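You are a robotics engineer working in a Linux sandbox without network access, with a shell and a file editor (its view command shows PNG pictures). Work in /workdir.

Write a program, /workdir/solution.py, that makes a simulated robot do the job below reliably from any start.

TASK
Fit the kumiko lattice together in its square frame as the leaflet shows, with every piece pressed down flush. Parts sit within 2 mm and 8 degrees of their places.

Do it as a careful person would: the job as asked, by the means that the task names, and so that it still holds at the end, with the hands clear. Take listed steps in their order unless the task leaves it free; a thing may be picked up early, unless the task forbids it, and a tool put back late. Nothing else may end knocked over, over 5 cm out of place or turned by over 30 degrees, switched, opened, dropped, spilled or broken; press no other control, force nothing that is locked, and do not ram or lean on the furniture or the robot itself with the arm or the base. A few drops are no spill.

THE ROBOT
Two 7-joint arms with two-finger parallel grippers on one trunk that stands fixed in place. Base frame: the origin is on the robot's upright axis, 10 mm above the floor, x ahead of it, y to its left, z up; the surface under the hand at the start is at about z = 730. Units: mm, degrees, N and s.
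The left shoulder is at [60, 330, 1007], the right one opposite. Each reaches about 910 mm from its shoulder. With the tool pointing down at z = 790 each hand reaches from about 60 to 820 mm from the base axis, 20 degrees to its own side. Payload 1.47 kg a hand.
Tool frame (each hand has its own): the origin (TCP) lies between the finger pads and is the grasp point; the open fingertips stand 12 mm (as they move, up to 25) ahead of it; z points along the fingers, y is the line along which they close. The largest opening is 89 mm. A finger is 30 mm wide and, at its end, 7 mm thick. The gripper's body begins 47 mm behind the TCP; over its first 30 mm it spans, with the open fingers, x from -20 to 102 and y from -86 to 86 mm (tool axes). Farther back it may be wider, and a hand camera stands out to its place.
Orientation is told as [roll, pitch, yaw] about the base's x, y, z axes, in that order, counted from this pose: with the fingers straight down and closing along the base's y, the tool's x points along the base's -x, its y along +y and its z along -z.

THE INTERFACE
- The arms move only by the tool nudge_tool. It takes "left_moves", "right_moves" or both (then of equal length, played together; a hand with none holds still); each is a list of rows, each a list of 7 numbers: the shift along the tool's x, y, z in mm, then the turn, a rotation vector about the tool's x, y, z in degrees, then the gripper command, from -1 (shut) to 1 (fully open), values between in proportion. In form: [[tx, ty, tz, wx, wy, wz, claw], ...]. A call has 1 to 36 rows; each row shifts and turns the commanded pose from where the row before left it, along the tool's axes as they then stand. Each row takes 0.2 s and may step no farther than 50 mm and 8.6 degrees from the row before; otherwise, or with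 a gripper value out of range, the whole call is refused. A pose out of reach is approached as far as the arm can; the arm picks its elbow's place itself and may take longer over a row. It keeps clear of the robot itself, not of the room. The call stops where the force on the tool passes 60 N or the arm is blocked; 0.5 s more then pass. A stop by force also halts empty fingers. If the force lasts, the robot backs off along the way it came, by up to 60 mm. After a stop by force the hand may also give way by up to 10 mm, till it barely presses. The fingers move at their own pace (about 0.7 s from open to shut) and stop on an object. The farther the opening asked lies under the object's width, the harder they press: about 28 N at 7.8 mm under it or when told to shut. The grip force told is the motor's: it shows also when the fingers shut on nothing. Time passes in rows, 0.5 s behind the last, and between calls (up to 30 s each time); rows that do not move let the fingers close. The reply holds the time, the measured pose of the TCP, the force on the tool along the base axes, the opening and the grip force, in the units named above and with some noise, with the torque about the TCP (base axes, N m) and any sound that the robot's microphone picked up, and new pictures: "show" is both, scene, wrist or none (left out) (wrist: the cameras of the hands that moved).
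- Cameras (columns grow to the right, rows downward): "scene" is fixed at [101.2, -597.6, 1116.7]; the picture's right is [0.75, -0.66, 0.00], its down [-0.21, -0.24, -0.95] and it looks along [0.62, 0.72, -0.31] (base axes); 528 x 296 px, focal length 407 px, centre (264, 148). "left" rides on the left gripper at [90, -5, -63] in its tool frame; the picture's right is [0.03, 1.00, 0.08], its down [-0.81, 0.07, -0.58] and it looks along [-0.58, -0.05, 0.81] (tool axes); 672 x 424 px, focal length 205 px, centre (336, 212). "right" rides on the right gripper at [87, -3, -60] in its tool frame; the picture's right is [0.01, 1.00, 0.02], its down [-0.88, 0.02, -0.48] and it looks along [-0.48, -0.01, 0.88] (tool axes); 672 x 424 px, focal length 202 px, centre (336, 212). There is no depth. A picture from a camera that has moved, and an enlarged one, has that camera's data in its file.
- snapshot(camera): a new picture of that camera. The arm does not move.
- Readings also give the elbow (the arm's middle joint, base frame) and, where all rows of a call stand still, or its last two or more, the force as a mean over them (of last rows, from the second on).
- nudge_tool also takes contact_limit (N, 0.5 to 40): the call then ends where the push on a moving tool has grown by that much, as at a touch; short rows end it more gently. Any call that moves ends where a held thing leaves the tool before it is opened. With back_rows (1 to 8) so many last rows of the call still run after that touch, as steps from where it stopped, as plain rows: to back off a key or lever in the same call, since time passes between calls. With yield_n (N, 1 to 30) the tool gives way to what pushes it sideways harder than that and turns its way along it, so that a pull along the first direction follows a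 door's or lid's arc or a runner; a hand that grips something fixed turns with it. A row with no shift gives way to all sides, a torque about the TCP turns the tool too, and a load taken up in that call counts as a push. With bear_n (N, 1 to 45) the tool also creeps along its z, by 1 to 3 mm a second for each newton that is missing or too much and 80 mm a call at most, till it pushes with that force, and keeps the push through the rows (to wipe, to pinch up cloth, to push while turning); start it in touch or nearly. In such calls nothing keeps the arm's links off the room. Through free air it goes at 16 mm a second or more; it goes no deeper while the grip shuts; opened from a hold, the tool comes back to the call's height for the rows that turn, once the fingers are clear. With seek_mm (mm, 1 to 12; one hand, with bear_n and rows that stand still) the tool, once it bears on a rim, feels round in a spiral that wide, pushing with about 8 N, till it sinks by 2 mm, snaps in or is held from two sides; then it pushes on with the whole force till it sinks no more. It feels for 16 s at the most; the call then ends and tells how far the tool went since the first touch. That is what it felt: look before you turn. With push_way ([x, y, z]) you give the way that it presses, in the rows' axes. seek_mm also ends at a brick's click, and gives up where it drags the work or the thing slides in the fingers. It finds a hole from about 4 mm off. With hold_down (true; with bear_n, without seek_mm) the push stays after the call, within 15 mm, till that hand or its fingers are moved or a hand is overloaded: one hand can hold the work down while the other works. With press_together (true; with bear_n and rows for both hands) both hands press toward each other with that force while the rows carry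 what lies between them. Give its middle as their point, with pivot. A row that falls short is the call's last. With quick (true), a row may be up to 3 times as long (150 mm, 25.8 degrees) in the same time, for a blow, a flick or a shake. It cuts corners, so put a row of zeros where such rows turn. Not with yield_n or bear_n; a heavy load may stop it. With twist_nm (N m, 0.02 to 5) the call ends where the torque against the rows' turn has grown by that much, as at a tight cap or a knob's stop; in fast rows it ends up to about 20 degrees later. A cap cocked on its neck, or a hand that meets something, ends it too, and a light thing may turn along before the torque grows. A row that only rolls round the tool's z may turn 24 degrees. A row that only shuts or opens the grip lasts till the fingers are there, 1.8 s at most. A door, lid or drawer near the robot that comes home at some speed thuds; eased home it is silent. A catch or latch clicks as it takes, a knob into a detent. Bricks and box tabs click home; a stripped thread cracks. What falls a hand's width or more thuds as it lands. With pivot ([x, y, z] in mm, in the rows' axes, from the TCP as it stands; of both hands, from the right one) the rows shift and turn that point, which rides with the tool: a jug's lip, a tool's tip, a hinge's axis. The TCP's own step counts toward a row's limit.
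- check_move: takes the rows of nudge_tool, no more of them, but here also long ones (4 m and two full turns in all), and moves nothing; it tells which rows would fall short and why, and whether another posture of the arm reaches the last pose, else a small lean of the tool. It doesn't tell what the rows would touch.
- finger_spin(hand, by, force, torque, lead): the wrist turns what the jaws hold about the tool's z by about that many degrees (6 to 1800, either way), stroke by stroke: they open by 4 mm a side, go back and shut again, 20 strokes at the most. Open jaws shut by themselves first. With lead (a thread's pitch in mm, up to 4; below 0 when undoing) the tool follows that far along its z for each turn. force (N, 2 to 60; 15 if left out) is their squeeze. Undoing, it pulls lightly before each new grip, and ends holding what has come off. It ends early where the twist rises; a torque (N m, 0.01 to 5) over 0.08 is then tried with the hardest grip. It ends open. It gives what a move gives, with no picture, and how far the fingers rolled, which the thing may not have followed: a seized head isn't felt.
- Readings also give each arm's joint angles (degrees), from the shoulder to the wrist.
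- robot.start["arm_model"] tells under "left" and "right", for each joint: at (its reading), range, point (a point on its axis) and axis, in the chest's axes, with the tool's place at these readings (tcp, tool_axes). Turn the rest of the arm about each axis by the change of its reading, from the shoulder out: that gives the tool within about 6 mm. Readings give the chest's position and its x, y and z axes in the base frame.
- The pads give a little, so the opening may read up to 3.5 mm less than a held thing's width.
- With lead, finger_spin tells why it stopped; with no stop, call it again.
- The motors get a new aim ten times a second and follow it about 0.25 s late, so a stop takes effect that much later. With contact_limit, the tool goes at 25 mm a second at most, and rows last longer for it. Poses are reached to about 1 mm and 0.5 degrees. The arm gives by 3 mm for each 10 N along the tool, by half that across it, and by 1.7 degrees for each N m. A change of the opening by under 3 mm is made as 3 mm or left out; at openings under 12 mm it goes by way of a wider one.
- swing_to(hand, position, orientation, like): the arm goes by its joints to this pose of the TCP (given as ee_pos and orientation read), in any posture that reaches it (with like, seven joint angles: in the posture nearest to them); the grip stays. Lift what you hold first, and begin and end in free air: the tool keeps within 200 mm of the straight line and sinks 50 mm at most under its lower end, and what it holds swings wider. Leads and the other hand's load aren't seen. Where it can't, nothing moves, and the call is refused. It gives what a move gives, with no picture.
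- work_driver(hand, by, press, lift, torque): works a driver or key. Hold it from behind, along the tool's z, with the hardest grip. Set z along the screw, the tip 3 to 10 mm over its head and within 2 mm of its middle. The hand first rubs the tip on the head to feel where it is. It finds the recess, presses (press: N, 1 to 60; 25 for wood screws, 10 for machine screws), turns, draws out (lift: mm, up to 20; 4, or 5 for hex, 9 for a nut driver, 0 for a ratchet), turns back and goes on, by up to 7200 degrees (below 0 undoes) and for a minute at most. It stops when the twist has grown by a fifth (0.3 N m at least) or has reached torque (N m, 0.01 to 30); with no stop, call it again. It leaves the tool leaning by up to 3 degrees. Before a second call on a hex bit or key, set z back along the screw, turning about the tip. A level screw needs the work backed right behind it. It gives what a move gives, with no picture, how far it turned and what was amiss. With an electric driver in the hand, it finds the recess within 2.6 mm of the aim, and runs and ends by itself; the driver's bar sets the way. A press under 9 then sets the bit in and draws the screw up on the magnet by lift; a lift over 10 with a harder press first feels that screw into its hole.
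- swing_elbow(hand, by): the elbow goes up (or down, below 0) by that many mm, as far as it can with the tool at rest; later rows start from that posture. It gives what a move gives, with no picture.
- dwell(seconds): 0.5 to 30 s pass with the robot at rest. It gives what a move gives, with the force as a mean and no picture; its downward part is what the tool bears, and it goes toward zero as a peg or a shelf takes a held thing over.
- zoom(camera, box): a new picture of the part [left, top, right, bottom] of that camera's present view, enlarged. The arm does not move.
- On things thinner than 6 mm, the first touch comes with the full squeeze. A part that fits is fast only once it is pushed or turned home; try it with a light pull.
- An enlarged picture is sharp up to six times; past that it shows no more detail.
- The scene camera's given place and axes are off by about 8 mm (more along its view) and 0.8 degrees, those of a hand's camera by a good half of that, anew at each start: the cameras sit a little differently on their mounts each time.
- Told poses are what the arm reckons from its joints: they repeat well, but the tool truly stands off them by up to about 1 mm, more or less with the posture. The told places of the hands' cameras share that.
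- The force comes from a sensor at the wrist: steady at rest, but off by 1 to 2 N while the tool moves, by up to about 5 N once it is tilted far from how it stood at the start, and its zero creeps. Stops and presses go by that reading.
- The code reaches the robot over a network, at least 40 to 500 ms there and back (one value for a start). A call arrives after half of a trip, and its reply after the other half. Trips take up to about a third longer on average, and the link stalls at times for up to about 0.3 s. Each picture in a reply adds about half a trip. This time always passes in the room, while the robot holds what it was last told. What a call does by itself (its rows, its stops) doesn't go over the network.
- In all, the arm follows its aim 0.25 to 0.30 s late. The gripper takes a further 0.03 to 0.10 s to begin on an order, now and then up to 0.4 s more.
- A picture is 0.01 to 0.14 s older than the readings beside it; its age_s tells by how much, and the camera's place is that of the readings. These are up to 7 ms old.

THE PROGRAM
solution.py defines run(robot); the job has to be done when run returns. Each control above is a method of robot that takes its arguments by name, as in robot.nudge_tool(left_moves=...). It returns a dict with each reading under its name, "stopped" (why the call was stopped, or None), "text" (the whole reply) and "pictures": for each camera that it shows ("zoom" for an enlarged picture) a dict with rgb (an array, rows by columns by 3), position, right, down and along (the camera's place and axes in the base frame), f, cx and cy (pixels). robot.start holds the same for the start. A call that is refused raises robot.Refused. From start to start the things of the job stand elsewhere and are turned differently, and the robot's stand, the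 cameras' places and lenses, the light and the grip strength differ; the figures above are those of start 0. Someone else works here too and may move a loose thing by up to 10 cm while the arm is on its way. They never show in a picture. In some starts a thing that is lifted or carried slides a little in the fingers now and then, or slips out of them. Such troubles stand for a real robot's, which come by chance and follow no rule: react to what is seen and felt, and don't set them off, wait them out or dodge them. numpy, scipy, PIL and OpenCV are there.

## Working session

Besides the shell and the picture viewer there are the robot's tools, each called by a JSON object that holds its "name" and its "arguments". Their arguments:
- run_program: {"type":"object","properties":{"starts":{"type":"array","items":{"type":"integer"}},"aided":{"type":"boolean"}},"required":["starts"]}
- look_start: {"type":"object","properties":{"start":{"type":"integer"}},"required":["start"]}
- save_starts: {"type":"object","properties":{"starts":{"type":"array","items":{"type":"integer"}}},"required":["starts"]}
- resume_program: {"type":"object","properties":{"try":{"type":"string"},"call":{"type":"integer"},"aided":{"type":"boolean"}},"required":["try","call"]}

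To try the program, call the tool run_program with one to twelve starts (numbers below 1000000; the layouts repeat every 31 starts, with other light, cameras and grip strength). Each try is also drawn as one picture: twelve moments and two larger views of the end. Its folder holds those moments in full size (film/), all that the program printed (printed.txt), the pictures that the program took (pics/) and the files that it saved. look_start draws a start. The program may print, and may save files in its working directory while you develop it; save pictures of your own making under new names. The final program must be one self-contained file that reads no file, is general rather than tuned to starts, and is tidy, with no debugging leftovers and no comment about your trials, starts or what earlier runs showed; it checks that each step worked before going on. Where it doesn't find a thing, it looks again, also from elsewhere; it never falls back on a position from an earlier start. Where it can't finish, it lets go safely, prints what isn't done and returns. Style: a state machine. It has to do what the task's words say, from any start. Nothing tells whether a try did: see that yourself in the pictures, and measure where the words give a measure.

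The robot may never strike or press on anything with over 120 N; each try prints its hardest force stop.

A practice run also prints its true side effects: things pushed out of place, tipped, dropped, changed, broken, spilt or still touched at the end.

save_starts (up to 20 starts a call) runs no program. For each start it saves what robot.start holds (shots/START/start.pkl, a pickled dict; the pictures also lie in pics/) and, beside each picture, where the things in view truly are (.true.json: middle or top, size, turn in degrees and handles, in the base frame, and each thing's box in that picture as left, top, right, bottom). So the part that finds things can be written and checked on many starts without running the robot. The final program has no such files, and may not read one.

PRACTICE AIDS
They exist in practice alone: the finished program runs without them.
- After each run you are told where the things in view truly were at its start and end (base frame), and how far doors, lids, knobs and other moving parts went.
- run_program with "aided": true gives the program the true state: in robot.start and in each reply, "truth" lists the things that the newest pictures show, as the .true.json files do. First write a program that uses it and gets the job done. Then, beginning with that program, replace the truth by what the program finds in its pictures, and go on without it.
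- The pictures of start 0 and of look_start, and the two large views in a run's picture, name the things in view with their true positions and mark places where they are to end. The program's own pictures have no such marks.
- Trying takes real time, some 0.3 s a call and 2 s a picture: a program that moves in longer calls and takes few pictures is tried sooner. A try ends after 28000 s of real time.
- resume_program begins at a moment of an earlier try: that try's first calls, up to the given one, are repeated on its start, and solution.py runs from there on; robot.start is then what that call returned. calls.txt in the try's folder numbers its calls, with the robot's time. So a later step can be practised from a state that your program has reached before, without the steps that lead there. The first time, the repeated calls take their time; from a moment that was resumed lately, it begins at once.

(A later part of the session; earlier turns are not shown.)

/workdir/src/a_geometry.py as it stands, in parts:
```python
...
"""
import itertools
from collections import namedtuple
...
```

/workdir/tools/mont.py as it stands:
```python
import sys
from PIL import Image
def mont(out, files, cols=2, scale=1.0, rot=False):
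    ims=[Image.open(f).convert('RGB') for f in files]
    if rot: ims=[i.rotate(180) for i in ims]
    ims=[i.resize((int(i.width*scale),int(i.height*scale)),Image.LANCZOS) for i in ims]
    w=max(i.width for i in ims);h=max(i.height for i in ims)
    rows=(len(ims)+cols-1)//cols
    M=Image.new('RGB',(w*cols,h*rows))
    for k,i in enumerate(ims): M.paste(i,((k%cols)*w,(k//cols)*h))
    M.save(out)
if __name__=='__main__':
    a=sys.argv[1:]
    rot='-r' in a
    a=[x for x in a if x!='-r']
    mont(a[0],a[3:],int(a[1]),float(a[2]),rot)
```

```bash
cd /workdir && cat src/b_vision.py
```

```text
# ------------------------------------------------------------------ vision

def sample(image, pixels, outside=None):
    flat = pixels.astype(np.float32).reshape(len(pixels), -1, 2)
    border = cv2.BORDER_REPLICATE if outside is None else cv2.BORDER_CONSTANT
    values = cv2.remap(image, flat, None, cv2.INTER_LINEAR, borderMode=border, borderValue=(outside or 0,) * 3)
    return values.reshape(pixels.shape[:-1] + image.shape[2:])


def chroma(linear):
    """Redness and blueness of linear colours, as log ratios to green."""
    logs = np.log(linear + 0.002)
    return logs[..., ::2] - logs[..., 1:2]


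class View:
    """A hand camera's picture, with the camera's pose and the gripper in front of it."""

    def __init__(self, picture, mount, gripper):
        self.image = cv2.GaussianBlur((picture["rgb"].astype(np.float32) / 255) ** 2.2, (0, 0), 0.8)
        axes = np.array([picture[name] for name in ("right", "down", "along")]).T
        self.told = Pose(Rotation.from_matrix(axes).as_matrix(), picture["position"])
        self.pose, self.gripper = self.told @ mount, gripper
        self.focal, self.centre = picture["f"], np.array([picture["cx"], picture["cy"]]) - 0.5
        self.size, self.grey = np.array(self.image.shape[1::-1]), np.full(3, 0.5 * self.image.mean())

    def project(self, points):
        local = self.pose.inv() @ points
        return local[..., :2] / np.maximum(local[..., 2:], 1.0) * self.focal + self.centre

    def sees(self, points, bodies=()):
        pixels = self.project(points)
        seen = ((pixels > 4) & (pixels < self.size - 5)).all(1)
        for body in (self.gripper, *bodies):
            into = body.pose.inv()
            seen[seen] = ~body.shape.hides(into @ points[seen], into @ self.pose.t)
        return seen

    def mask(self, bodies):
        mask = np.zeros(self.image.shape[:2], np.uint8)
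        for body in bodies:
            for corners in body.shape.corners:
                pixels = self.project(body.pose @ corners).clip(-9999, 9999)
                cv2.fillConvexPoly(mask, cv2.convexHull(pixels.round().astype(np.int32)), 1)
        return mask > 0

    def colours_at(self, points, hidden_by=()):
        """The linear colours at a grid of points; NaN where they are out of sight."""
        image = self.image.copy()
        image[self.mask([self.gripper, *hidden_by])] = np.nan
        return sample(image, self.project(points), np.nan)


def visible_edges(view, body, bodies):
    """Points, directions and weights of the body's edges that stand free in the view."""
    point, along, a, b = (body.shape.edges @ body.pose.R.T).transpose(1, 0, 2)
    point = point + body.pose.t
    to_eye = direction(view.pose.t - point)
    facing = np.sort([dot(a, to_eye), dot(b, to_eye)], 0)
    crease = facing[0] > 0
    keep = (facing[1] > 0) & ~(crease & ((dot(a, b) > 0.9) | (facing[0] < 0.07)))
    keep[keep] = view.sees((point + 0.15 * (a + b))[keep], bodies)
    for other in bodies:
        if other is not body:
            into = other.pose.inv()
            for probe in (point + 1.3 * a - 0.8 * b, point + 1.3 * b - 0.8 * a):
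                keep[keep] = ~other.shape.contains(into @ probe[keep])
    return point[keep], along[keep], np.where(crease, 0.5, 1.0)[keep]


def edge_candidates(view, pixels, across, reach):
    """Offsets along `across` and strengths (0 to 1) of the picture's edges near the pixels."""
    offsets = np.arange(-reach - 1.5, reach + 1.6, 0.5)
    along = across[:, None, ::-1] * (1, -1)
    line = pixels[:, None] + offsets[:, None] * across[:, None]
    rows = np.array([sample(view.image, line + k * along) for k in (-1.5, 0, 1.5)])
    profile = rows.mean(0)
    slope = norm(profile[:, 4:] - profile[:, :-4])
    before, here, after = slope[:, :-2], slope[:, 1:-1], slope[:, 2:]
    place = offsets[3:-3] + (0.25 * (before - after) / np.minimum(before - 2 * here + after, -1e-9)).clip(-1, 1)
    tone = 255 * rows ** (1 / 2.2)
    contrast = norm((tone[:, :, 6:] - tone[:, :, :-6]).mean(0)) - norm(tone[2] - tone[0])[:, 3:-3]
    contrast = np.where((here >= before) & (here > after), (contrast - 2).clip(0), 0)
    best = np.argsort(-contrast, 1)[:, :4]
    contrast = np.take_along_axis(contrast, best, 1)
    return np.take_along_axis(place, best, 1), contrast / (contrast + 10)


Match = namedtuple("Match", "support count")


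def fit(views, group, others, spread, rounds=3, slop=0.15):
    """Move the bodies of `group`, as one, till their edges lie on edges in the views.

    `spread` is how far off they may be: shift and turn in the first body's axes.
    `slop` is by how many mm the views may disagree with each other.
    Returns the share of their visible edges that the pictures bear out.
    """
    spread, total = np.array(spread, float), np.zeros(6)
    scatter = np.random.default_rng(0).normal(size=(96, 6)) * (np.arange(96) > 0)[:, None]
    match = Match(0.0, 0)
    for doubt in (1.0, 0.5, 0.0)[-rounds:]:
        anchor, found = group[0].pose, []
        for view, body in itertools.product(views, group):
            point, along, weight = visible_edges(view, body, [*group, *others])
            if not len(point):
                continue
            pixels = view.project(point)
            across = direction(view.project(point + 0.1 * along) - pixels)[:, ::-1] * (1, -1)
            rate = np.stack([dot(view.project(point + 0.01 * axis) - pixels, across) for axis in anchor.R.T], 1) / 0.01
            jacobian = np.c_[rate, np.radians(np.cross(anchor.inv() @ point, rate))] * spread
            noise = np.hypot(0.5, slop * norm(rate))[:, None]
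            reach = min(45, 3 + round(2.5 * doubt * np.percentile(norm(jacobian), 75)))
            place, strength = edge_candidates(view, pixels, across, reach)
            found.append((jacobian / noise, place / noise, strength, weight))
        if not found:
            return Match(0.0, 0)
        jacobian, place, strength, weight = (np.concatenate(part).astype(np.float32) for part in zip(*found))
        steps = scatter * doubt if doubt else scatter[:1]
        products = (jacobian[:, :, None] * jacobian[:, None]).reshape(-1, 36)
        for blur in (0.5, 0.4, 0.3, 0.2, 0.15, 0.1, 0.05, 0, 0, 0):
            width = np.hypot(1 + 2 * blur, blur * doubt * norm(jacobian))[:, None]
            miss = (place - (steps.astype(np.float32) @ jacobian.T)[..., None]) / width
            agreement = strength * np.exp(-0.5 * np.minimum(miss ** 2, 50))
            pull = 0.2 * agreement * weight[:, None] / width ** 2
            normal = (pull.sum(2) @ products).reshape(-1, 6, 6) + np.eye(6)
            steps = np.linalg.solve(normal, (dot(pull, place) @ jacobian - total)[..., None])[..., 0]
        score = agreement.max(2) @ weight
        best = np.argmax(0.3 * score - 0.5 * norm(steps + total) ** 2)
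        total += steps[best]
        move = anchor @ Pose.of(steps[best] * spread) @ anchor.inv()
        for body in group:
            body.pose = move @ body.pose
        match = Match(float(score[best] / weight.sum()), len(weight))
    return match


class Grid:
    """A top view's raster: rows run along the base's x, columns along its y."""

    def __init__(self, low, high, step):
        self.low, self.step = np.array(low, float), step
        self.xy = np.stack(np.meshgrid(*(np.arange(a, b, step) for a, b in zip(low, high)), indexing="ij"), -1)

    def at_height(self, z):
        return np.dstack([self.xy, np.full(self.xy.shape[:2], z)])

    def paint(self, image, points, value):
        cells = ((points[:, :2] - self.low) / self.step * 16).round().astype(np.int32)
        cv2.fillConvexPoly(image, cv2.convexHull(cells[:, ::-1].copy()), value, cv2.LINE_AA, 4)


def spot_frame(view, unit, top, heights=(0,)):
    """The frame's rough pose, from its blue floor inside a brown rail."""
    grid, best = Grid((330, -420), (1000, 420), 3.0), (-np.inf, None)
    patch = Grid((-150, -150), (151, 151), 3.0).xy / unit
    for z in top + np.array(heights):
        colour = chroma(view.colours_at(grid.at_height(z)))
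        blueness = colour[..., 1] - colour[..., 0]
        blueness = np.nan_to_num(np.tanh(blueness))
        for yaw in range(-45, 45, 3):
            radius = abs(turned(patch, -yaw)).max(-1)
            floor, rail = radius < FRAME_IN - 4, (radius > FRAME_IN) & (radius < FRAME_OUT)
            rim, around = floor & (radius > FRAME_IN - 24), (radius > FRAME_OUT + 2) & (radius < FRAME_OUT + 12)
            kernel = sum(gain * zone / zone.sum() for gain, zone in ((1, floor), (1, rim), (1, around), (-3, rail)))
            score = cv2.filter2D(blueness, -1, kernel, borderType=cv2.BORDER_CONSTANT)
            if score.max() > best[0]:
                x, y = grid.xy.reshape(-1, 2)[score.argmax()]
                best = score.max(), shift(x, y, z - unit * HEIGHT / 2) @ turn(z=yaw)
    return best[1]


def calibrate(sightings):
    """Solve for the kit's unit, the frame's pose and each camera's seat on its hand.

    A sighting is (hand index, the camera's told pose, the frame in camera axes and kit units).
    Also returns how far, in mm, each sighting misses the solution.
    """
    def unpack(x):
        return x[0], shift(*x[1:4]) @ turn(z=x[4]), [Pose.of(x[5:11]), Pose.of(x[11:17])]

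    def misses(x):
        unit, frame, mounts = unpack(x)
        return np.array([(frame.inv() @ told @ mounts[hand] @ Pose(seen.R, seen.t * unit)).six()
                         for hand, told, seen in sightings])

    def residuals(x):
        return np.r_[(misses(x) / np.repeat([0.4, 0.12], 3)).ravel(), x[5:] / np.repeat([6, 0.6, 6, 0.6], 3)]

    _, told, seen = sightings[0]
    first = told @ Pose(seen.R, seen.t * USUAL_UNIT)
    x = least_squares(residuals, np.r_[USUAL_UNIT, first.t, first.yaw(), np.zeros(12)], x_scale="jac").x
    return (*unpack(x), norm(misses(x)[:, :3]))
```

```bash
cd /workdir && cat src/c_survey.py src/d_arm.py
```

```text
# ------------------------------------------------------------------ survey

COUNTS = {"bar": 4, "cross": 8, "diamond": 4, "ring": 1}
STRIPS = ("bar", "cross")
NOTCH_UP, ON_SIDE, NOTCH_DOWN = 0, 90, 180
# Weights of redness, blueness and lightness against the mat, and an offset, that tell a kind's colour.
COLOURS = {"bar": (0, -1.0, 1.1, -0.6), "cross": (1.8, -0.2, 0.1, -0.7),
           "diamond": (-3.0, -1.3, 0.6, -0.5), "ring": (1.3, 0.4, 0.2, -0.6)}
SEARCH_YAWS = {"bar": range(-90, 90, 2), "cross": range(-90, 90, 5), "diamond": range(0, 90, 9), "ring": [0]}


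class Mat:
    """The mat: the pose of its top, its half sizes, and the room that the leaflet takes behind it."""

    def __init__(self, pose, half):
        self.pose, self.half = pose, half
        stand = Shape([(rectangle(0, 60, -235, 235), 0, 250)])
        self.leaflet = Body("leaflet", stand, pose @ shift(half[0] - 20) @ turn(y=21))

    def beyond(self, points):
        """How far the points lie outside the mat's sides; negative over the mat."""
        return (abs(self.pose.inv() @ points)[..., :2] - self.half).max(-1)

    def balance(self, view, bodies):
        """Give the view the mat's colour in it, as the grey that other colours are judged by."""
        colours = view.colours_at(self.pose @ Grid(-self.half, self.half, 6.0).at_height(0), bodies)
        colours = colours[np.isfinite(colours[..., 0])]
        if len(colours) > 100:
            view.grey = np.median(colours, 0)
        return view


class Kit:
    """Makes bodies of the kit's parts at their measured size."""

    def __init__(self, unit):
        self.unit, self.shapes = unit, {}

    def body(self, kind, pose, stance=0):
        if (kind, stance) not in self.shapes:
            self.shapes[kind, stance] = Shape(PRISMS[kind], self.unit, stance)
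        return Body(kind, self.shapes[kind, stance], pose, stance)


def gap(a, b):
    """The widest gap between two convex polygons along any of their sides' normals."""
    normals = direction(np.r_[a - np.roll(a, 1, 0), b - np.roll(b, 1, 0)])[:, ::-1] * (1, -1)
    a, b = a @ normals.T, b @ normals.T
    return np.maximum(a.min(0) - b.max(0), b.min(0) - a.max(0)).max()


def blend(views, points, layers):
    """Merge the views' top-view layers, each counting most where it looks straight down."""
    layers = np.array(layers)
    weights = np.array([direction(view.pose.t - points)[..., 2:] ** 10 for view in views], np.float32)
    weights *= np.isfinite(layers[..., :1])
    return (np.nan_to_num(layers) * weights).sum(0) / (weights.sum(0) + 1e-9)


def find_mat(views, frame, level):
    """The grey mat under the frame: the rectangle at whose sides the wood's brown begins."""
    grid, best = Grid((-300, -480), (300, 480), 3.0), (-np.inf, None)
    for yaw in range(-15, 16):
        pose = shift(*frame.pose.t[:2], level) @ turn(z=yaw)
        points = pose @ grid.at_height(0)
        blues = [np.diff(chroma(view.colours_at(points, [frame])))[..., 0] for view in views]
        slopes = blend(views, points, [np.dstack(np.gradient(blue)) for blue in blues]).clip(-0.15, 0.15)
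        sides, score = [], 0
        for profile, places in ((slopes[:, 40:-40, 0].mean(1), grid.xy[:, 0, 0]),
                                (slopes[55:-55, :, 1].mean(0), grid.xy[0, :, 1])):
            size = np.subtract.outer(places, places) / MAT_SIZE[len(sides)]
            pairs = np.where(abs(size - 1) < 0.12, -np.subtract.outer(profile, profile), -np.inf)
            sides.append(places[list(np.unravel_index(pairs.argmax(), pairs.shape))])
            score += pairs.max()
        if score > best[0]:
            best = score, Mat(pose @ shift(*np.mean(sides, 1)), np.ptp(sides, axis=1) / 2)
    return best[1]


def edge_field(colours):
    """Edge strength (0 to 1) times the cosine and sine of twice the edge normal's angle."""
    gx, gy = np.gradient(255 * colours ** (1 / 2.2), axis=(0, 1))
    field = np.dstack([dot(gx, gx) - dot(gy, gy), 2 * dot(gx, gy)])
    size = np.sqrt(norm(field))[..., None]
    return field / (size * (size + 8) + 1e-6)


def template_peaks(field, grid, shape, yaws, count):
    """The best places (x, y, yaw) for the outline of the shape's top in an edge field."""
    edges = shape.top_edges
    radius = int(norm(shape.high[:2]) / grid.step) + 2
    best, best_yaw = np.zeros((2, *field.shape[:2]), np.float32)
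    for yaw in yaws:
        cells = (turned(edges[:, 0, :2], yaw) / grid.step).round().astype(int) + radius
        x, y = turned(edges[:, 1, :2], yaw).T
        kernel = np.zeros((2 * radius + 1, 2 * radius + 1, 2), np.float32)
        np.add.at(kernel, tuple(cells.T), np.c_[y * y - x * x, -2 * x * y] / len(edges))
        score = sum(cv2.filter2D(field[..., k], -1, kernel[..., k], borderType=cv2.BORDER_CONSTANT) for k in (0, 1))
        best_yaw[score > best] = yaw
        best = np.maximum(best, score)
    for _ in range(count):
        cell = np.unravel_index(best.argmax(), best.shape)
        if best[cell] < 0.12:
            return
        yield *grid.xy[cell], best_yaw[cell]
        taken = np.zeros(best.shape, np.uint8)
        length = 0.5 * shape.high[0]
        grid.paint(taken, turned(rectangle(-length, length, -4, 4), best_yaw[cell]) + grid.xy[cell], 255)
        best[taken > 0] = 0


def likeness(colours, grey, kind):
    """How much (0 to 1) the linear colours look like that kind of piece."""
    tint = np.concatenate([chroma(colours) - chroma(grey), np.log((colours[..., 1:2] + 0.002) / grey[1])], -1)
    return (tint @ COLOURS[kind][:3] + COLOURS[kind][3]).clip(0, 1)


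def colour_share(views, piece, others):
    """The share of the piece's visible top that shows its colour."""
    point, _, a, b = piece.shape.top_edges.transpose(1, 0, 2)
    points = piece.pose @ (point - 2.3 * (a + b) + 2.6 * UP)
    shares = [0.0]
    for view in views:
        seen = points[view.sees(points, [piece, *others])]
        if len(seen):
            shares.extend(likeness(sample(view.image, view.project(seen)), view.grey, piece.kind))
    return np.mean(shares)


def notch_shows(views, piece, others):
    """Whether notches cut across the top of a standing strip."""
    middles, width = ((-PITCH / 2, PITCH / 2), BAR_NOTCH) if piece.kind == "bar" else ((0,), CROSS_NOTCH)
    unit = piece.shape.high[2] / (HEIGHT / 2)
    points = piece.pose @ [(unit * (x + side * width / 2), 0, piece.shape.high[2]) for x in middles for side in (-1, 1)]
    strengths = [0.0]
    for view in views:
        seen = points[view.sees(points, others)]
        if len(seen):
            pixels = view.project(seen)
            along = direction(view.project(seen + piece.pose.R[:, 0]) - pixels)
            strengths.extend(edge_candidates(view, pixels, along, 2)[1][:, 0])
    return np.mean(strengths) > 0.15


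def confirm(views, kit, piece, others, level):
    """Fit a guessed piece in the views that look most steeply down on it: (support, piece)."""
    views = [view for view in views if view.sees(piece.pose @ piece.shape.vertices, others).mean() > 0.4]
    views = sorted(views, key=lambda view: -direction(view.pose.t - piece.pose.t)[2])[:4]
    swing = np.degrees(2.5 / piece.shape.high[0])
    spread = (3, 3, 0.3, 0.2, 0.05 * swing, swing) if level else (3, 3, 3, 5, 1.5 * swing, swing)
    if piece.stance == ON_SIDE:
        twins = [piece, kit.body(piece.kind, piece.pose @ turn(z=180), ON_SIDE)]
        return max(((fit(views, [twin], others, spread, slop=0.8).support, twin) for twin in twins), key=lambda f: f[0])
    if piece.kind in STRIPS:
        fit(views, [piece], others, spread, slop=0.8)
        piece = kit.body(piece.kind, piece.pose, NOTCH_UP if notch_shows(views, piece, others) else NOTCH_DOWN)
    return fit(views, [piece], others, spread, 2 if piece.kind in STRIPS else 3, slop=0.8).support, piece


def guess_pieces(views, kit, mat, known, wanted, ground, stance):
    """Pieces whose top outline and colour show in the top view, resting that far above the mat."""
    grid = Grid(mat.pose.t[:2] - (380, 600), mat.pose.t[:2] + (270, 600), 1.5)
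    points = grid.at_height(mat.pose.t[2] + ground + kit.unit * (7 if stance == ON_SIDE else HEIGHT))
    colours = [view.colours_at(points, known) for view in views]
    field = cv2.GaussianBlur(blend(views, points, [edge_field(c) for c in colours]), (0, 0), 0.7)
    beyond, on_mat = mat.beyond(points), mat.pose.inv() @ points
    zone = beyond < 110 if ground >= 0 else beyond > -110
    zone &= (on_mat[..., 0] < mat.half[0] + 10) | (abs(on_mat[..., 1]) > 200)
    for kind, count in wanted.items():
        if not count or (stance == ON_SIDE and kind not in STRIPS):
            continue
        alike = blend(views, points, [likeness(c, view.grey, kind)[..., None] for c, view in zip(colours, views)])
        alike = cv2.dilate(alike.astype(np.float32), np.ones((7, 7))) * zone
        model = kit.body(kind, None, stance if kind in STRIPS else 0)
        for x, y, yaw in template_peaks(field * alike[..., None], grid, model.shape, SEARCH_YAWS[kind], count + 3):
            yield kit.body(kind, shift(x, y, mat.pose.t[2] + ground + model.shape.high[2]) @ turn(z=yaw), model.stance)


def find_pieces(views, kit, mat, known):
    """The loose pieces in the views, at most as many as the kit has besides the known bodies."""
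    wanted = {kind: count - sum(body.kind == kind for body in known) for kind, count in COUNTS.items()}
    rated = []
    for sunk, stance in itertools.product((0, 0.5, 1), (NOTCH_DOWN, ON_SIDE)):
        for guess in guess_pieces(views, kit, mat, known, wanted, -sunk * MAT_THICKNESS, stance):
            middle, nearest = mat.beyond(guess.pose.t), mat.beyond(guess.pose @ guess.shape.vertices).min()
            if {0: middle < 5, 0.5: middle > -5 and nearest < 3, 1: nearest > -5}[sunk]:
                support, piece = confirm(views, kit, guess, known, level=sunk != 0.5)
                rated.append((support * colour_share(views, piece, known) ** 0.7, piece))
    pieces = []
    for rating, piece in sorted(rated, key=lambda entry: -entry[0]):
        piece.info = rating
        if rating > 0.3 and wanted[piece.kind] and all(gap(piece.outline(), p.outline()) > -2 for p in pieces):
            wanted[piece.kind] -= 1
            pieces.append(piece)
        elif all(gap(piece.outline(), p.outline()) > -2 for p in pieces): REJ.append(piece)
    return pieces
REJ=[]


# -------------------------------------------------------------------- arms

FLIP = np.array([1.0, -1.0, -1.0])


class Trouble(Exception):
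    """A step did not work out."""


def hand_pose(position, yaw=0.0, lean=0.0):
    return shift(*position) @ turn(z=yaw) @ turn(y=-lean)


class Arm:
    """One arm. A hand's pose is its TCP's, with z up the fingers and x toward the camera."""

    def __init__(self, robot, name):
        self.robot, self.name, self.side = robot, name, 1 if name == "left" else -1
        self.shoulder = np.array([60.0, 330.0 * self.side, 1007.0])
        self.rest = hand_pose((400, 360 * self.side, 1000))
        self.read(robot.start)
        self.asked_opening, self.mount = FULL_OPENING, Pose()
        self.lens = View(robot.start["pictures"][name], self.mount, None)
        self.bracket = self.pose.inv() @ self.lens.told

    def read(self, reply):
        def value(key):
            return np.array(reply[f"{self.name}_{key}"], float)
        R = Rotation.from_euler("xyz", value("orientation"), degrees=True).as_matrix()
        self.pose = Pose(R, value("ee_pos")) @ turn(z=180)
        self.opening, self.force, self.moment = float(value("opening")), value("force"), value("moment")
        self.joints, self.stopped = value("joint angles"), reply["stopped"]

    def slack(self, pose):
        """How many mm of reach are left at the pose; negative where the arm can't take it."""
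        wrist = pose.t + 247 * pose.R[:, 2] - self.shoulder
        axial = wrist @ pose.R[:, 2]
        stretch = np.hypot(axial, np.sqrt(wrist @ wrist - axial ** 2) - 76)
        twist = wrap(pose.yaw() - np.degrees(np.arctan2(wrist[1], wrist[0])))
        return min(649 - stretch, stretch - 190, 3 * (135 - abs(twist)))

    def follow(self, poses, step=45.0, **options):
        """Go straight from pose to pose; returns why the move was stopped, if it was."""
        rows, claw = [], 2 * self.asked_opening / FULL_OPENING - 1
        for start, end in zip([self.pose, *poses], poses):
            whole = (start.inv() @ end).six()
            count = int(max(norm(whole[:3]) / step, norm(whole[3:]) / 8)) + 1
            for k in range(count):
                row = (Pose.of(whole * k / count).inv() @ Pose.of(whole * (k + 1) / count)).six()
                rows.append([*(row * np.tile(FLIP, 2)).tolist(), claw])
        for first in range(0, len(rows), 36):
            self.read(self.robot.nudge_tool(**{f"{self.name}_moves": rows[first:first + 36]}, **options))
            if self.stopped:
                break
        return self.stopped

    def move(self, *poses, step=45.0):
        if self.follow([*poses, poses[-1]], step):
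            raise Trouble(self.stopped)

    def travel(self, target, height=0.0, step=45.0):
        """Rise to the height, cross over with the wrist turning its free way round, and sink."""
        ends = [pose.shifted(UP * max(0, height - pose.t[2])) for pose in (self.pose, target)]
        yaws = [wrap(pose.yaw() + 20 * self.side) - 20 * self.side for pose in ends]
        start, end = (np.r_[(pose @ turn(z=-yaw)).six(), yaw] for pose, yaw in zip(ends, yaws))
        count = int(max(norm((end - start)[:3]) / step, norm((end - start)[3:]) / 7)) + 1
        way = [Pose.of(x[:6]) @ turn(z=x[6]) for x in np.linspace(start, end, count + 1)]
        self.move(way[0], *way, way[-1], target, step=step)

    def grip(self, opening):
        self.asked_opening = float(np.clip(opening, 0, FULL_OPENING))
        self.follow([self.pose] * 2)

    def unfold(self):
        """Bring the arm into an elbow-up posture with the camera on the far side."""
        if abs(self.pose.t[1]) > 400:
            winding = np.sign(self.robot.start["arm_model"][self.name]["axis"][6][2] * self.joints[6])
            self.move(hand_pose((430, 350 * self.side, 1020), self.pose.yaw() - 40 * winding))
        self.read(self.robot.swing_to(hand=self.name, position=[480, 290 * self.side, 1000],
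                                      orientation=[0, 0, 180], like=[0, 0, 0, 110, 0, 60, 45 * self.side]))
        if self.stopped:
            raise Trouble(self.stopped)

    def park(self):
        if norm(self.pose.t - self.rest.t) > 20:
            self.travel(self.rest, min(self.pose.t[2] + 70, self.rest.t[2]))

    def look(self, at=None, focal=None):
        """Take a picture, enlarged to that focal length round a point if one is given."""
        if at is None:
            picture = self.robot.snapshot(camera=self.name)["pictures"][self.name]
        else:
            self.lens.pose = self.pose @ self.bracket @ self.mount
            half = self.lens.size / 2 * min(1, self.lens.focal / focal)
            middle = self.lens.project(at).clip(half, self.lens.size - half)
            box = np.r_[middle - half, middle + half].clip(0, np.tile(self.lens.size, 2)).tolist()
            picture = self.robot.zoom(camera=self.name, box=box)["pictures"]["zoom"]
        return View(picture, self.mount, Body("gripper", gripper_shape(self.opening), self.pose))
```

```bash
cd /workdir && cat src/e_plan.py dev/tail.py dev/lib.py dev/u5.py dev/u8.py; cat /tmp/job0.py
```

```text
# ---------------------------------------------------------------- planning

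# `pose` is in the frame's axes; the fingers may let go when the piece is `proud` mm short of home.
Place = namedtuple("Place", "step name kind stance pose proud")
# `hand` is in the piece's axes; `middle` is where the pads bear on it.
Grasp = namedtuple("Grasp", "cost hand middle width depth")
Pick = namedtuple("Pick", "cost hand opening spin")
Plan = namedtuple("Plan", "cost piece arm grasp pick target")

SPINS = {"bar": (0, 180), "cross": (0, 180), "diamond": range(0, 360, 90), "ring": range(0, 360, 15)}
MIN_SLACK = 10.0


def leaflet_places(unit):
    """Every piece's place, in the leaflet's order."""
    cell = PITCH * unit
    corners = [("far left", 1, 1), ("far right", 1, -1), ("near left", -1, 1), ("near right", -1, -1)]
    sides = [("far", 1, 0), ("near", -1, 0), ("left", 0, 1), ("right", 0, -1)]
    places = [Place(2, f"{name} long bar", "bar", NOTCH_UP, shift(x * cell / 2) @ turn(z=90), 0)
              for name, x, _ in sides[:2]]
    places += [Place(3, f"{name} long bar", "bar", NOTCH_DOWN, shift(y=y * cell / 2), 0) for name, _, y in sides[2:]]
    places += [Place(4, f"{name} lower cross piece", "cross", NOTCH_UP,
                     shift(x * cell, y * cell) @ turn(z=45 * x * y), 0) for name, x, y in corners]
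    places += [Place(5, f"{name} upper cross piece", "cross", NOTCH_DOWN,
                     shift(x * cell, y * cell) @ turn(z=-45 * x * y), 5.5 * unit) for name, x, y in corners]
    places += [Place(6, f"{name} diamond", "diamond", 0, shift(x * cell, y * cell), 9.5) for name, x, y in sides]
    return places + [Place(7, "ring", "ring", 0, Pose(), 9.5)]


def release_opening(width):
    return max(width + 4.5, 12.5)


def finger_points(opening):
    """Points on the outsides of the two fingers, in the hand's axes."""
    points = [(x, y, z) for x in np.linspace(-15.3, 15.3, 7) for y, z in ((0, 0), (7.3, 0), (14, 12), (14, 24), (25, 42))]
    points += [(x, y, z) for x in (-15.3, 15.3) for z in range(6, 37, 6) for y in (0, 7.3, 14) if z > 10 or y < 10]
    points = np.array(points) + (0, opening / 2, -fingertip(opening))
    return np.array([points, points * (1, -1, 1)])


@functools.cache
def grasps(kind, shape):
    """Ways to hold a piece from above, the firmest and most upright first."""
    length, top = shape.high[0], shape.high[2]
    offsets = [0, 5, 10, 15, -8]
    if kind in STRIPS:
        offsets += [side * share * length for side in (-1, 1) for share in (0.45, 0.6, 0.72, 0.85, 1.0)]
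    pad = np.array([(x, 0, z) for x in range(-14, 15, 2) for z in np.arange(0.5, 22)])
    found = []
    for twist, lean, offset, depth in itertools.product((45, 0) if kind == "diamond" else (0,),
                                                        (0, 8, 15, 22, 29, 36, 43, 50, -10), offsets, (5.5, 9, 13)):
        depth = min(depth, 2 * top - 1.5)
        width = np.ptp((turn(z=-twist) @ shape.vertices)[:, 1])
        height = top - depth + FINGER_WIDTH / 2 * abs(np.sin(np.radians(lean)))
        tips = turn(z=twist) @ shift(offset, 0, height) @ turn(y=-lean)
        patch = (tips @ pad)[shape.contains(tips @ (pad + (0, width / 2 - 0.3, 0)))]
        if len(patch) >= 20:
            middle = patch.mean(0)
            cost = 8 / norm(patch - middle).mean() + 30 / len(patch) + abs(lean) / 25 + norm(middle[:2]) / length
            found.append(Grasp(cost, tips @ shift(z=fingertip(width)), middle, width, depth))
    return sorted(found, key=lambda grasp: grasp.cost)


class Planner:
    """Finds an arm and a grasp that can take a piece from where it lies to where it should go."""

    BULK = np.array([(x, side * y, z) for side in (-1, 1)
                     for x, y, z in ((106, 48, 47), (118, 48, 85), (40, 70, 60), (0, 88, 45), (-40, 70, 60))])

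    def __init__(self, arms, mat, bodies):
        self.arms, self.mat, self.bodies = arms, mat, bodies

    def strain(self, arm, hand):
        """The cost of that pose to the arm; infinite out of reach or against the leaflet."""
        slack = arm.slack(hand)
        if slack < MIN_SLACK:
            return np.inf
        bulk = hand @ self.BULK
        if self.mat.leaflet.distance(bulk).min() < 4 or bulk[:, 2].min() < self.mat.pose.t[2] + 40:
            return np.inf
        return 12 / slack

    def room(self, hand, opening, piece):
        """Each finger's clearance from everything but the piece."""
        points = (hand @ finger_points(opening)).reshape(-1, 3)
        room = np.full(len(points), 20.0)
        for body in self.bodies:
            if body is not piece and norm((body.pose.t - hand.t)[:2]) < norm(body.shape.high) + 45 + opening / 2:
                room = np.minimum(room, body.distance(points))
        return room.reshape(2, -1).min(1)

    def pick(self, arm, piece, grasp):
        """The best way for the arm to take the grasp, if any. Rolling the hand rocks the piece upright in it."""
        options = []
        for roll, spin in itertools.product((0, 10, -10, 20, -20) if piece.kind in STRIPS else (0,), SPINS[piece.kind]):
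            if options and abs(roll) / 8 > min(option.cost for option in options):
                break
            hand = piece.pose @ turn(z=spin) @ shift(*grasp.middle) @ turn(x=roll) @ shift(*-grasp.middle) @ grasp.hand
            strain = self.strain(arm, hand)
            if strain == np.inf:
                continue
            width = grasp.width + grasp.depth * abs(np.sin(np.radians(roll)))
            room = self.room(hand, width, piece)
            margins = np.minimum(room / 2, 4.5)
            if room.min() > 2 and width + margins.sum() > max(grasp.width + 3.5, 12):
                options.append(Pick(strain + abs(roll) / 8 + 8 / room.min(), hand @ shift(y=(margins[0] - margins[1]) / 2),
                                    width + margins.sum(), spin))
        return min(options, key=lambda option: option.cost, default=None)

    def put(self, arm, piece, grasp, goal, proud):
        """The cost of the best way round to put the piece at the goal, and that pose of it."""
        options = [(self.strain(arm, goal @ turn(z=spin) @ grasp.hand), spin) for spin in SPINS[piece.kind]]
        for strain, spin in sorted(options):
            target = goal @ turn(z=spin)
            hand = (target @ grasp.hand).shifted(UP * (proud + 1.5))
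            if strain < np.inf and self.room(hand, release_opening(grasp.width), piece).min() > 1.5:
                return strain, target
        return np.inf, None

    def direct(self, pieces, goal, proud=0.0):
        """The best plan that takes one of these like pieces to the goal in one grasp, if any."""
        best, limit = None, np.inf
        for piece in pieces:
            for grasp, arm in itertools.product(grasps(piece.kind, piece.shape), self.arms):
                if grasp.cost + 0.5 > limit:
                    break
                strain, target = self.put(arm, piece, grasp, goal, proud)
                pick = self.pick(arm, piece, grasp) if grasp.cost + strain < limit else None
                if pick and grasp.cost + strain + pick.cost < limit:
                    limit = grasp.cost + strain + pick.cost
                    best = Plan(limit, piece, arm, grasp, pick, target)
        return best

    def free_spots(self, piece):
        """Copies of the piece at level, uncluttered places, those handiest to both arms first."""
        half, spots = self.mat.half, []
        outlines = [body.outline() for body in self.bodies if body is not piece]
        for x, y, yaw in itertools.product(np.arange(-half[0] - 70, 60, 25), range(-300, 301, 30), (90, 0)):
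            ground = -MAT_THICKNESS if x < -half[0] else 0
            pose = self.mat.pose @ shift(x, y, ground + piece.shape.high[2]) @ turn(z=yaw)
            spots.append((norm(pose.t[:2] - (480, 0)), ground, Body(piece.kind, piece.shape, pose, piece.stance)))
        for _, ground, spot in sorted(spots, key=lambda entry: entry[0]):
            beyond = self.mat.beyond(spot.pose @ spot.shape.vertices)
            level = beyond.min() > 18 if ground else beyond.max() < -18
            if level and all(gap(spot.outline(), outline) > 30 for outline in outlines):
                yield spot

    def relay(self, pieces, goal, proud):
        """A plan that sets one of the pieces down where it can be taken afresh for the goal."""
        for spot in itertools.islice(self.free_spots(pieces[0]), 0, 30, 5):
            plan = self.direct([spot], goal, proud) and self.direct(pieces, spot.pose)
            if plan:
                return plan
        return None


# ======================= development hooks (not in the final program)
import pickle as _pk, time as _tm, zlib as _zl
np.set_printoptions(precision=2, suppress=True, linewidth=200)
_LOG = open('log.txt', 'w'); _N = [0]; _T0=_tm.time()
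def log(*a): print('[%d]' % _N[0], *a, file=_LOG, flush=True)
class _Spy:
    def __init__(s, r): s._r = r; s.start = r.start; s.Refused = r.Refused
    def __getattr__(s, n):
        def f(**k):
            _N[0] += 1
            r = getattr(s._r, n)(**k)
            h = k.get('hand') or ('left' if 'left_moves' in k else 'right')
            if h + '_ee_pos' in r:
                o = {a: b for a, b in k.items() if 'moves' not in a and n == 'nudge_tool'}
                st = (r['stopped'] or '').replace('the commanded pose', '|')
                log('  .', h[0], n[:5], len(k.get(h + '_moves', [])), o or '', 't', r['clock'], r[h + '_ee_pos'], r[h + '_orientation'], 'F', r[h + '_force'], 'M', r[h + '_moment'], 'op', r[h + '_opening'], 'g', r[h + '_gripper_force'], 'q', np.round(r[h + '_joint angles']).astype(int).tolist(), st.split('|')[0], r.get('sound', ''))
            elif 'pictures' in r: s.last = list(r['pictures'].values())[0]
            return r
        return f
_look = Arm.look; _VF = open('views.pkl', 'wb')
def _look2(self, *a, **k):
    v = _look(self, *a, **k); v.n = _N[0]
    pic = {k: x for k, x in self.robot.last.items() if k != 'rgb'}
    _pk.dump(dict(n=_N[0], hand=self.name, pic=pic, mount=self.mount.six(), pose=self.pose.six(), open=self.opening, zoom=bool(a or k)), _VF); _VF.flush()
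    return v
Arm.look = _look2
_fit = fit; _FF = open('fits.pkl', 'wb')
def _bd(b): return (b.kind, b.stance, b.pose.six())
def fit(views, group, others, spread, *a, **k):
    import sys
    who = sys._getframe(1).f_code.co_name; g0 = [_bd(b) for b in group]; p0 = group[0].pose
    m = _fit(views, group, others, spread, *a, **k)
    if who not in ('confirm',):
        _pk.dump(dict(n=_N[0], who=who, views=[v.n for v in views], before=g0, after=[_bd(b) for b in group], others=[_bd(b) for b in others], spread=spread, unit=max(group[0].shape.high[0] / np.concatenate([p[0] for p in PRISMS[group[0].kind]])[:, 0].max(), 0)), _FF); _FF.flush()
        log('    fit', who, group[0].kind, len(group), 'moved', (p0.inv() @ group[0].pose).six(), 'sup %.2f n %d' % tuple(m[:2]))
    return m
_run = run
def run(robot):
    try: _run(_Spy(robot))
    finally: log('END real %.0f' % (_tm.time() - _T0))
import os;os.environ["OMP_NUM_THREADS"]=os.environ["OPENBLAS_NUM_THREADS"]="1"
import glob,pickle,time,sys,json
src=''.join(open(f).read() for f in sorted(glob.glob('/workdir/src/[a-y]_*.py')))
open('/tmp/all_src.py','w').write(src)
exec(compile(src,'/tmp/all_src.py','exec'))
np.set_printoptions(precision=2,suppress=True,linewidth=200)
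def rgb8(v): return (255*v.image**(1/2.2)).clip(0,255).astype(np.uint8)[:,:,::-1].copy()
def draw(v,bodies,sc=1,others=()):
    im=cv2.resize(rgb8(v),None,fx=sc,fy=sc,interpolation=cv2.INTER_CUBIC)
    m=cv2.resize(v.mask([v.gripper]).astype(np.uint8),None,fx=sc,fy=sc)
    cv2.drawContours(im,cv2.findContours(m,cv2.RETR_LIST,cv2.CHAIN_APPROX_SIMPLE)[0],-1,(255,128,0),1)
    for b in bodies:
        p=visible_edges(v,b,[*bodies,*others])[0]
        if len(p):
            for q in (v.project(p)+.5)*sc-.5: cv2.circle(im,tuple((q*16).astype(int)),10,(255,255,0),-1,cv2.LINE_AA,4)
    return im[::-1,::-1]
def mont(ims,out='/workdir/view/a.png',cols=3,sc=1):
    ims=[cv2.resize(np.ascontiguousarray(i),None,fx=sc,fy=sc,interpolation=cv2.INTER_AREA) for i in ims]
    while len(ims)%cols: ims.append(ims[0]*0)
    cv2.imwrite(out,np.vstack([np.hstack(ims[i:i+cols]) for i in range(0,len(ims),cols)]))
def recview(r,mount=Pose()): return View(r['pic'],mount,Body('gripper',gripper_shape(r['open']),Pose(r['R'],r['p'])))
KN={'long bar':'bar','cross piece':'cross','green diamond':'diamond'}
def truth_bodies(T,u):
    out=[]
    for x in T[1:]:
        k=KN.get(x['name'],'ring' if 'ring' in x['name'] else None)
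        if k is None: continue
        st=180 if x['tilt']>90 and k in('bar','cross') else 0
        out.append(Body(k,Shape(PRISMS[k],u,st),shift(*x['centre'])@turn(z=x['yaw']),st))
    return out
def loadall(f):
    out=[]
    with open(f,'rb') as h:
        while True:
            try: out.append(pickle.load(h))
            except Exception: return out
def runviews(d):
    R=loadall(d+'/views.pkl');P=sorted([f for f in glob.glob(d+'/pics/*.png') if not f.split('/')[-1].startswith('000_')],key=lambda f:int(f.split('/')[-1].split('_')[0]))
    for r,f in zip(R,P[-len(R):] if len(P)>len(R) else P): r['file']=f
    return R
def mkview(r):
    pic=dict(r['pic'],rgb=cv2.imread(r['file'])[:,:,::-1]);v=View(pic,Pose.of(r['mount']),Body('gripper',gripper_shape(r['open']),Pose.of(r['pose'])));v.n=r['n'];return v
NS=[]
from lib import *
for s in map(int,sys.argv[1:]):
    d=f'/workdir/runs/010_start{s}';u,fr,mo=pickle.load(open(d+'/cal.pkl','rb'));fr=Pose.of(fr)
    V=[mkview(r) for r in runviews(d) if r['zoom']];V=V[1:5]+V[6:]
    kit=Kit(u);F=kit.body('frame',fr);t=time.time();mat=find_mat(V,F,fr.t[2]-18*u);t1=time.time()
    [mat.balance(v,[F]) for v in V];REJ.clear();P=find_pieces(V,kit,mat,[F])
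    print(s,'%.0fs'%(time.time()-t1),len(P),'min',*[(p.kind,np.round(p.info,2)) for p in P[-1:]],'rej',*[(p.kind,p.stance,np.round(p.info,2)) for p in REJ[:2]])
    T=truth_bodies(json.load(open(f'/workdir/shots/{s%31}/pics/000_scene.true.json'))['things'],u);E=[];D={0:[],180:[]}
    for b in T:
        p=min([p for p in P if p.kind==b.kind],key=lambda p:norm(p.pose.t-b.pose.t));e=np.r_[p.pose.t-b.pose.t,wrap(p.pose.yaw()-b.pose.yaw(),90)];E.append(e)
        if abs(e).max()>2.5 or p.stance!=b.stance: print('    BAD',b.kind,b.pose.t,e,p.stance,p.info,p.pose.tilt())
        if b.kind in STRIPS: D[b.stance].append(getattr(p,'ns',-1))
    tint={}
    for p in P:
        v=max(V,key=lambda v:direction(v.pose.t-p.pose.t)[2]);e=p.shape.edges;k=e[:,0,2]>p.shape.high[2]-.3
        n=np.where(abs(e[k,2,2:])>.5,e[k,3],e[k,2]);c=chroma(sample(v.image,v.project(p.pose@(e[k,0]-2.5*n))))
        g=np.nanmedian(chroma(v.colours_at(mat.pose@Grid(-mat.half,mat.half,6.).at_height(0),[F])).reshape(-1,2),0)
        tint.setdefault(p.kind,[]).append(np.median(c,0)-g)
    print('    err',abs(np.array(E)).max(0).round(1),'ns %.2f %.2f'%(min(D[0]),max(D[180])),"share",*["%s %.2f"%(k[0],min([p.info[1] for p in P if p.kind==k]+[9])) for k in COUNTS])
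    pickle.dump((mat.pose.six(),mat.half,[(p.kind,p.stance,p.pose.six()) for p in P]),open(d+'/found.pkl','wb'))
from lib import *
class A(Arm):
    def __init__(s,n): s.name=n;s.side=1 if n=='left' else -1;s.shoulder=np.array([60.,330*s.side,1007])
arms=[A('left'),A('right')]
def desc(p):
    g=p.grasp;ro=((p.piece.pose@turn(z=p.pick.spin)@g.hand).inv()@p.pick.hand).six()[3:]
    return '%s l%d d%d m%d%s c%.1f'%(p.arm.name[0].upper(),round(g.hand.tilt()),g.depth,g.middle[0],' r%d'%norm(ro) if norm(ro)>1 else '',p.cost)
for s in map(int,sys.argv[1:]):
    d=f'/workdir/runs/010_start{s}';u,fr,mo=pickle.load(open(d+'/cal.pkl','rb'));fr=Pose.of(fr);kit=Kit(u)
    mp,half,P=pickle.load(open(d+'/found.pkl','rb'));mat=Mat(Pose.of(mp),half)
    loose=[kit.body(k,Pose.of(p),st) for k,st,p in P];B=[kit.body('frame',fr)]+loose[:];pl=Planner(arms,mat,B);out=[];t=time.time()
    for place in leaflet_places(u):
        c=[p for p in loose if (p.kind,p.stance)==(place.kind,place.stance)];goal=fr@place.pose;pre=''
        p=pl.direct(c,goal,place.proud)
        if not p:
            p=pl.relay(c,goal,place.proud)
            if p: pre='RELAY '+desc(p)+' > ';p.piece.pose=p.target;p=pl.direct(c,goal,place.proud)
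        if not p: out.append('FAIL '+place.name);c[0].pose=goal;loose.remove(c[0]);continue
        out.append(pre+desc(p));p.piece.pose=p.target;loose.remove(p.piece)
    print(s,'%.0fs'%(time.time()-t),' | '.join(out))

def run(robot):
    arms=[Arm(robot,'left'),Arm(robot,'right')]
    for a in arms: a.unfold()
    sh=Shape(PRISMS['frame'],USUAL_UNIT);S=[]
    def sight(i):
        v=arms[i].look();b=Body('frame',sh,spot_frame(v,USUAL_UNIT,775,range(-40,41,10)))
        fit([v],[b],[],(4,4,8,.7,.7,2));seen=v.told.inv()@b.pose;S.append((i,v.told,Pose(seen.R,seen.t/USUAL_UNIT)));return b.pose
    arms[1].park()
    arms[0].travel(hand_pose((580,80,1000),0,25));C=sight(0).t*(1,1,0)+(0,0,775)
    for i,a in enumerate(arms):
        s=a.side
        for d,phi,lean in [([-75,0,55],0,25),([-40,60*s,90],-85*s,0),([-80,0,100],55*s,10),([-60,20*s,100],-25*s,45)]:
            p=hand_pose(C+d,phi,lean)
            while a.slack(p)<20: p=p.shifted(5*direction((a.shoulder-p.t)*(1,1,0)))
            a.travel(p);sight(i)
        u,fr,mo,mi=calibrate(S);log('cal',u*206,fr.six(),mi);C=fr.t+(0,0,8*u)
        for b,m in zip(arms,mo): b.mount=m
        a.look(C+(260,0,100),300)
        for dx,dy in [(-90,110),(90,110),(90,320),(-90,320)]:
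            p=hand_pose(C+(dx-60,dy*s,210),0,20)
            while a.slack(p)<20: p=p.shifted(5*direction((a.shoulder-p.t)*(1,1,0)))
            a.travel(p);a.look(C+(dx,dy*s,-20),340)
        a.park()
    _pk.dump((u,fr.six(),[m.six() for m in mo]),open('cal.pkl','wb'))
```

View /workdir/start0/pics/000_scene.png

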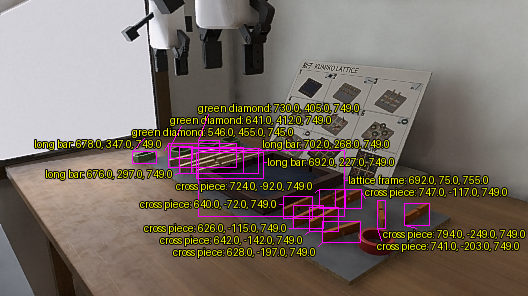

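```bash
cd /workdir && sed -i 's/^import itertools/import functools\nimport itertools/' src/a_geometry.py && cd dev && (timeout 550 python u8.py 124 125 126 127 128 129 > /tmp/o1.txt 2>&1 & timeout 550 python u8.py 130 131 132 133 134 135 > /tmp/o2.txt 2>&1; wait); cat /tmp/o1.txt /tmp/o2.txt; ls /workdir/runs/010_start124/pics | head -40
```

```text
124 4s L l8 d13 m-1 c2.9 | L l0 d13 m5 c2.6 | L l0 d13 m0 c1.8 | L l0 d13 m-8 c2.1 | R l43 d13 m0 c4.6 | L l22 d9 m-15 c6.1 | L l43 d13 m0 c4.4 | R l0 d13 m0 c1.9 | L l22 d13 m-13 c3.5 | R l22 d13 m-13 c4.0 | R l8 d9 m-10 c2.7 | R l0 d5 m0 c3.4 | L l15 d9 m-3 c3.0 | L l0 d9 m0 c1.8 | L l0 d9 m0 c2.4 | L l15 d9 m-3 c3.1 | R l15 d9 m0 c4.8
125 4s L l0 d13 m-63 c3.1 | L l0 d5 m0 c3.0 | L l0 d13 m0 c1.9 | L l0 d13 m-8 c2.1 | R l22 d13 m0 c3.2 | R l0 d13 m0 c2.9 | R l8 d13 m10 c4.2 | R l22 d13 m-7 c3.0 | L l15 d9 m-12 c3.3 | R l0 d5 m-8 c2.6 | R l0 d5 m0 c3.0 | R l0 d5 m0 c2.0 | R l8 d9 m-1 c2.9 | L l0 d9 m0 c1.8 | L l0 d9 m0 c2.0 | L l8 d9 m-1 c3.0 | R l0 d9 m0 c4.0
126 2s L l0 d13 m0 c2.0 | L l0 d13 m0 c1.9 | L l0 d13 m0 c1.8 | L l0 d13 m0 c1.9 | R l8 d13 m3 c2.4 | R l0 d13 m0 c1.8 | R l0 d13 m0 c2.0 | R l36 d13 m1 c3.7 | R l15 d9 m-4 c3.3 | R l8 d5 m1 c2.7 | R l8 d5 m6 c3.0 | R l8 d5 m-3 c3.0 | L l8 d9 m0 c2.4 | L l0 d9 m0 c2.0 | L l0 d9 m0 c2.1 | L l0 d9 m0 c2.5 | R l0 d9 m0 c4.0
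127 4s L l8 d13 m-1 c2.4 | L l0 d5 m57 c4.7 | L l0 d13 m0 c1.8 | L l0 d13 m-8 c2.3 | R l15 d13 m2 c2.6 | R l15 d13 m2 c2.7 | R l8 d13 m3 c2.7 | R l22 d13 m0 r9 c5.0 | L l15 d9 m-4 r10 c4.7 | R l8 d5 m1 c2.8 | R l8 d5 m1 c3.4 | R l8 d5 m1 c2.6 | R l8 d9 m0 c2.6 | L l0 d9 m0 c2.0 | L l0 d9 m0 c2.1 | L l22 d9 m-1 c4.0 | L l0 d9 m0 c4.1
128 4s L l0 d13 m77 c3.3 | L l0 d13 m15 c3.8 | L l0 d5 m-8 c3.1 | L l0 d13 m-64 c2.9 | R l8 d13 m-2 c2.4 | R l0 d13 m0 c2.0 | R l0 d13 m0 c2.2 | R l0 d13 m0 c1.6 | R l22 d13 m-13 c4.4 | R l0 d5 m0 c2.2 | R l0 d5 m0 c2.8 | R l0 d5 m0 c2.0 | R l0 d9 m0 c2.3 | L l0 d9 m0 c1.8 | L l0 d9 m0 c2.0 | L l15 d9 m-2 c3.5 | R l0 d9 m0 c3.5
129 6s L l0 d13 m-59 c2.9 | L l0 d5 m59 c4.2 | L l0 d13 m0 c2.0 | L l0 d13 m-59 c2.6 | R l22 d13 m0 c3.1 | R l8 d13 m-2 c3.0 | R l22 d9 m-4 c5.5 | R l43 d13 m0 c4.0 | L l15 d9 m-4 c3.2 | R l15 d9 m-4 c2.9 | R l0 d5 m0 c2.3 | R l0 d5 m0 c2.0 | R l15 d9 m-2 c3.1 | L l0 d9 m0 c1.8 | L l0 d9 m0 c2.0 | L l8 d9 m0 c2.7 | L l29 d9 m0 c6.1
130 3s L l0 d13 m-65 c2.6 | L l0 d13 m0 c3.0 | L l0 d13 m0 c1.9 | L l0 d13 m-65 c2.5 | R l22 d13 m0 c3.0 | R l8 d13 m-2 c2.7 | R l0 d13 m0 c2.1 | R l8 d13 m-2 c2.1 | L l22 d13 m-13 c3.5 | R l8 d9 m-10 c2.6 | R l0 d5 m0 c2.1 | R l0 d5 m0 c2.6 | L l15 d9 m-2 c3.0 | L l0 d9 m0 c2.0 | L l0 d9 m0 c2.6 | L l15 d9 m-2 c3.3 | R l0 d9 m0 c3.7
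131 5s L l0 d13 m-79 c3.1 | L l0 d5 m0 r20 c6.5 | L l0 d13 m0 c2.3 | L l0 d13 m-8 c1.9 | R l50 d13 m-2 c4.8 | L l29 d13 m-3 c5.0 | L l22 d13 m-7 r9 c5.8 | R l8 d13 m-2 c2.2 | L l8 d9 m-10 c2.9 | R l22 d13 m-13 c3.9 | L l0 d5 m0 c3.1 | R l0 d5 m0 c2.9 | L l15 d9 m-3 c2.9 | L l0 d9 m0 c1.8 | L l15 d9 m-3 c3.1 | R l8 d9 m-1 c2.6 | L l0 d9 m0 c3.5
132 3s L l15 d13 m-11 c3.3 | L l0 d13 m0 c2.2 | L l0 d13 m-8 c2.1 | L l8 d13 m3 c2.3 | R l22 d13 m0 c3.0 | R l8 d13 m3 c2.6 | R l0 d13 m0 c2.1 | R l0 d5 m0 c2.8 | L l15 d9 m-4 c3.1 | R l15 d9 m-4 c2.8 | R l8 d5 m1 c3.6 | R l8 d5 m1 c2.7 | L l15 d9 m-2 c3.3 | L l0 d9 m0 c2.0 | L l0 d9 m0 c2.2 | L l43 d13 m0 c4.2 | R l0 d9 m0 c4.2
133 5s L l0 d5 m76 c4.3 | L l0 d13 m0 c3.0 | L l0 d13 m-8 c2.1 | L l0 d13 m-63 c2.5 | R l22 d13 m0 c3.0 | R l15 d13 m2 c2.9 | R l0 d13 m0 c3.0 | R l15 d13 m2 c3.3 | L l36 d13 m-17 c5.0 | R l8 d5 m-3 c3.9 | R l0 d5 m0 c2.1 | R l0 d5 m-26 c5.3 | R l15 d9 m-2 c3.1 | L l0 d9 m0 c2.0 | R l8 d9 m-1 c2.7 | L l15 d9 m-2 c3.3 | L l0 d9 m0 c4.3
134 12s R l15 d13 m-69 c3.9 | L l0 d9 m-78 c5.6 | L l0 d13 m-78 c2.6 | L l8 d13 m-80 c3.0 | R l22 d13 m0 c3.5 | R l22 d13 m0 c3.4 | R l0 d5 m0 c3.1 | R l0 d13 m0 c1.7 | L l50 d13 m14 c7.6 | R l8 d9 m-10 c2.8 | R l0 d5 m0 c2.2 | FAIL near right upper cross piece | R l15 d9 m-3 c3.3 | L l8 d9 m-1 c2.5 | L l15 d9 m-3 c3.1 | L l50 d9 m0 c5.8 | R l0 d9 m0 c3.8
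135 4s L l0 d13 m60 c3.1 | L l0 d5 m0 c3.0 | L l0 d13 m0 c1.9 | L l8 d13 m3 c2.5 | L l36 d13 m1 c4.3 | L l22 d13 m0 c4.7 | L l15 d13 m-4 r20 c6.5 | R l0 d13 m0 c1.9 | L l15 d9 m-4 c3.6 | R l22 d13 m-13 c3.6 | R l15 d9 m-12 c3.4 | R l0 d5 m0 c2.1 | L l15 d9 m-2 c3.1 | L l0 d9 m0 c1.8 | L l0 d9 m0 c2.3 | L l50 d13 m0 c5.4 | R l15 d9 m0 c5.1
000_left.json
000_left.png
000_right.json
000_right.png
000_scene.json
000_scene.png
007_left.json
007_left.png
009_left.json
009_left.png
012_left.json
012_left.png
015_left.json
015_left.png
018_left.json
018_left.png
019_zoom.json
019_zoom.png
022_zoom.json
022_zoom.png
024_zoom.json
024_zoom.png
027_zoom.json
027_zoom.png
029_zoom.json
029_zoom.png
033_right.json
033_right.png
036_right.json
036_right.png
039_right.json
039_right.png
042_right.json
042_right.png
043_zoom.json
043_zoom.png
045_zoom.json
045_zoom.png
048_zoom.json
048_zoom.png
```

```bash
cd /workdir && python tools/mont.py -r view/a.png 2 1 runs/010_start134/pics/019_zoom.png runs/010_start134/pics/007_left.png runs/010_start134/pics/045_zoom.png runs/010_start134/pics/024_zoom.png
```

```text
Traceback (most recent call last):
  File "/workdir/tools/mont.py", line 16, in <module>
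    mont(a[0],a[3:],int(a[1]),float(a[2]),rot)
    ~~~~^^^^^^^^^^^^^^^^^^^^^^^^^^^^^^^^^^^^^^
  File "/workdir/tools/mont.py", line 4, in mont
    ims=[Image.open(f).convert('RGB') for f in files]
         ~~~~~~~~~~^^^
FileNotFoundError: [Errno 2] No such file or directory: 'runs/010_start134/pics/019_zoom.png'
```

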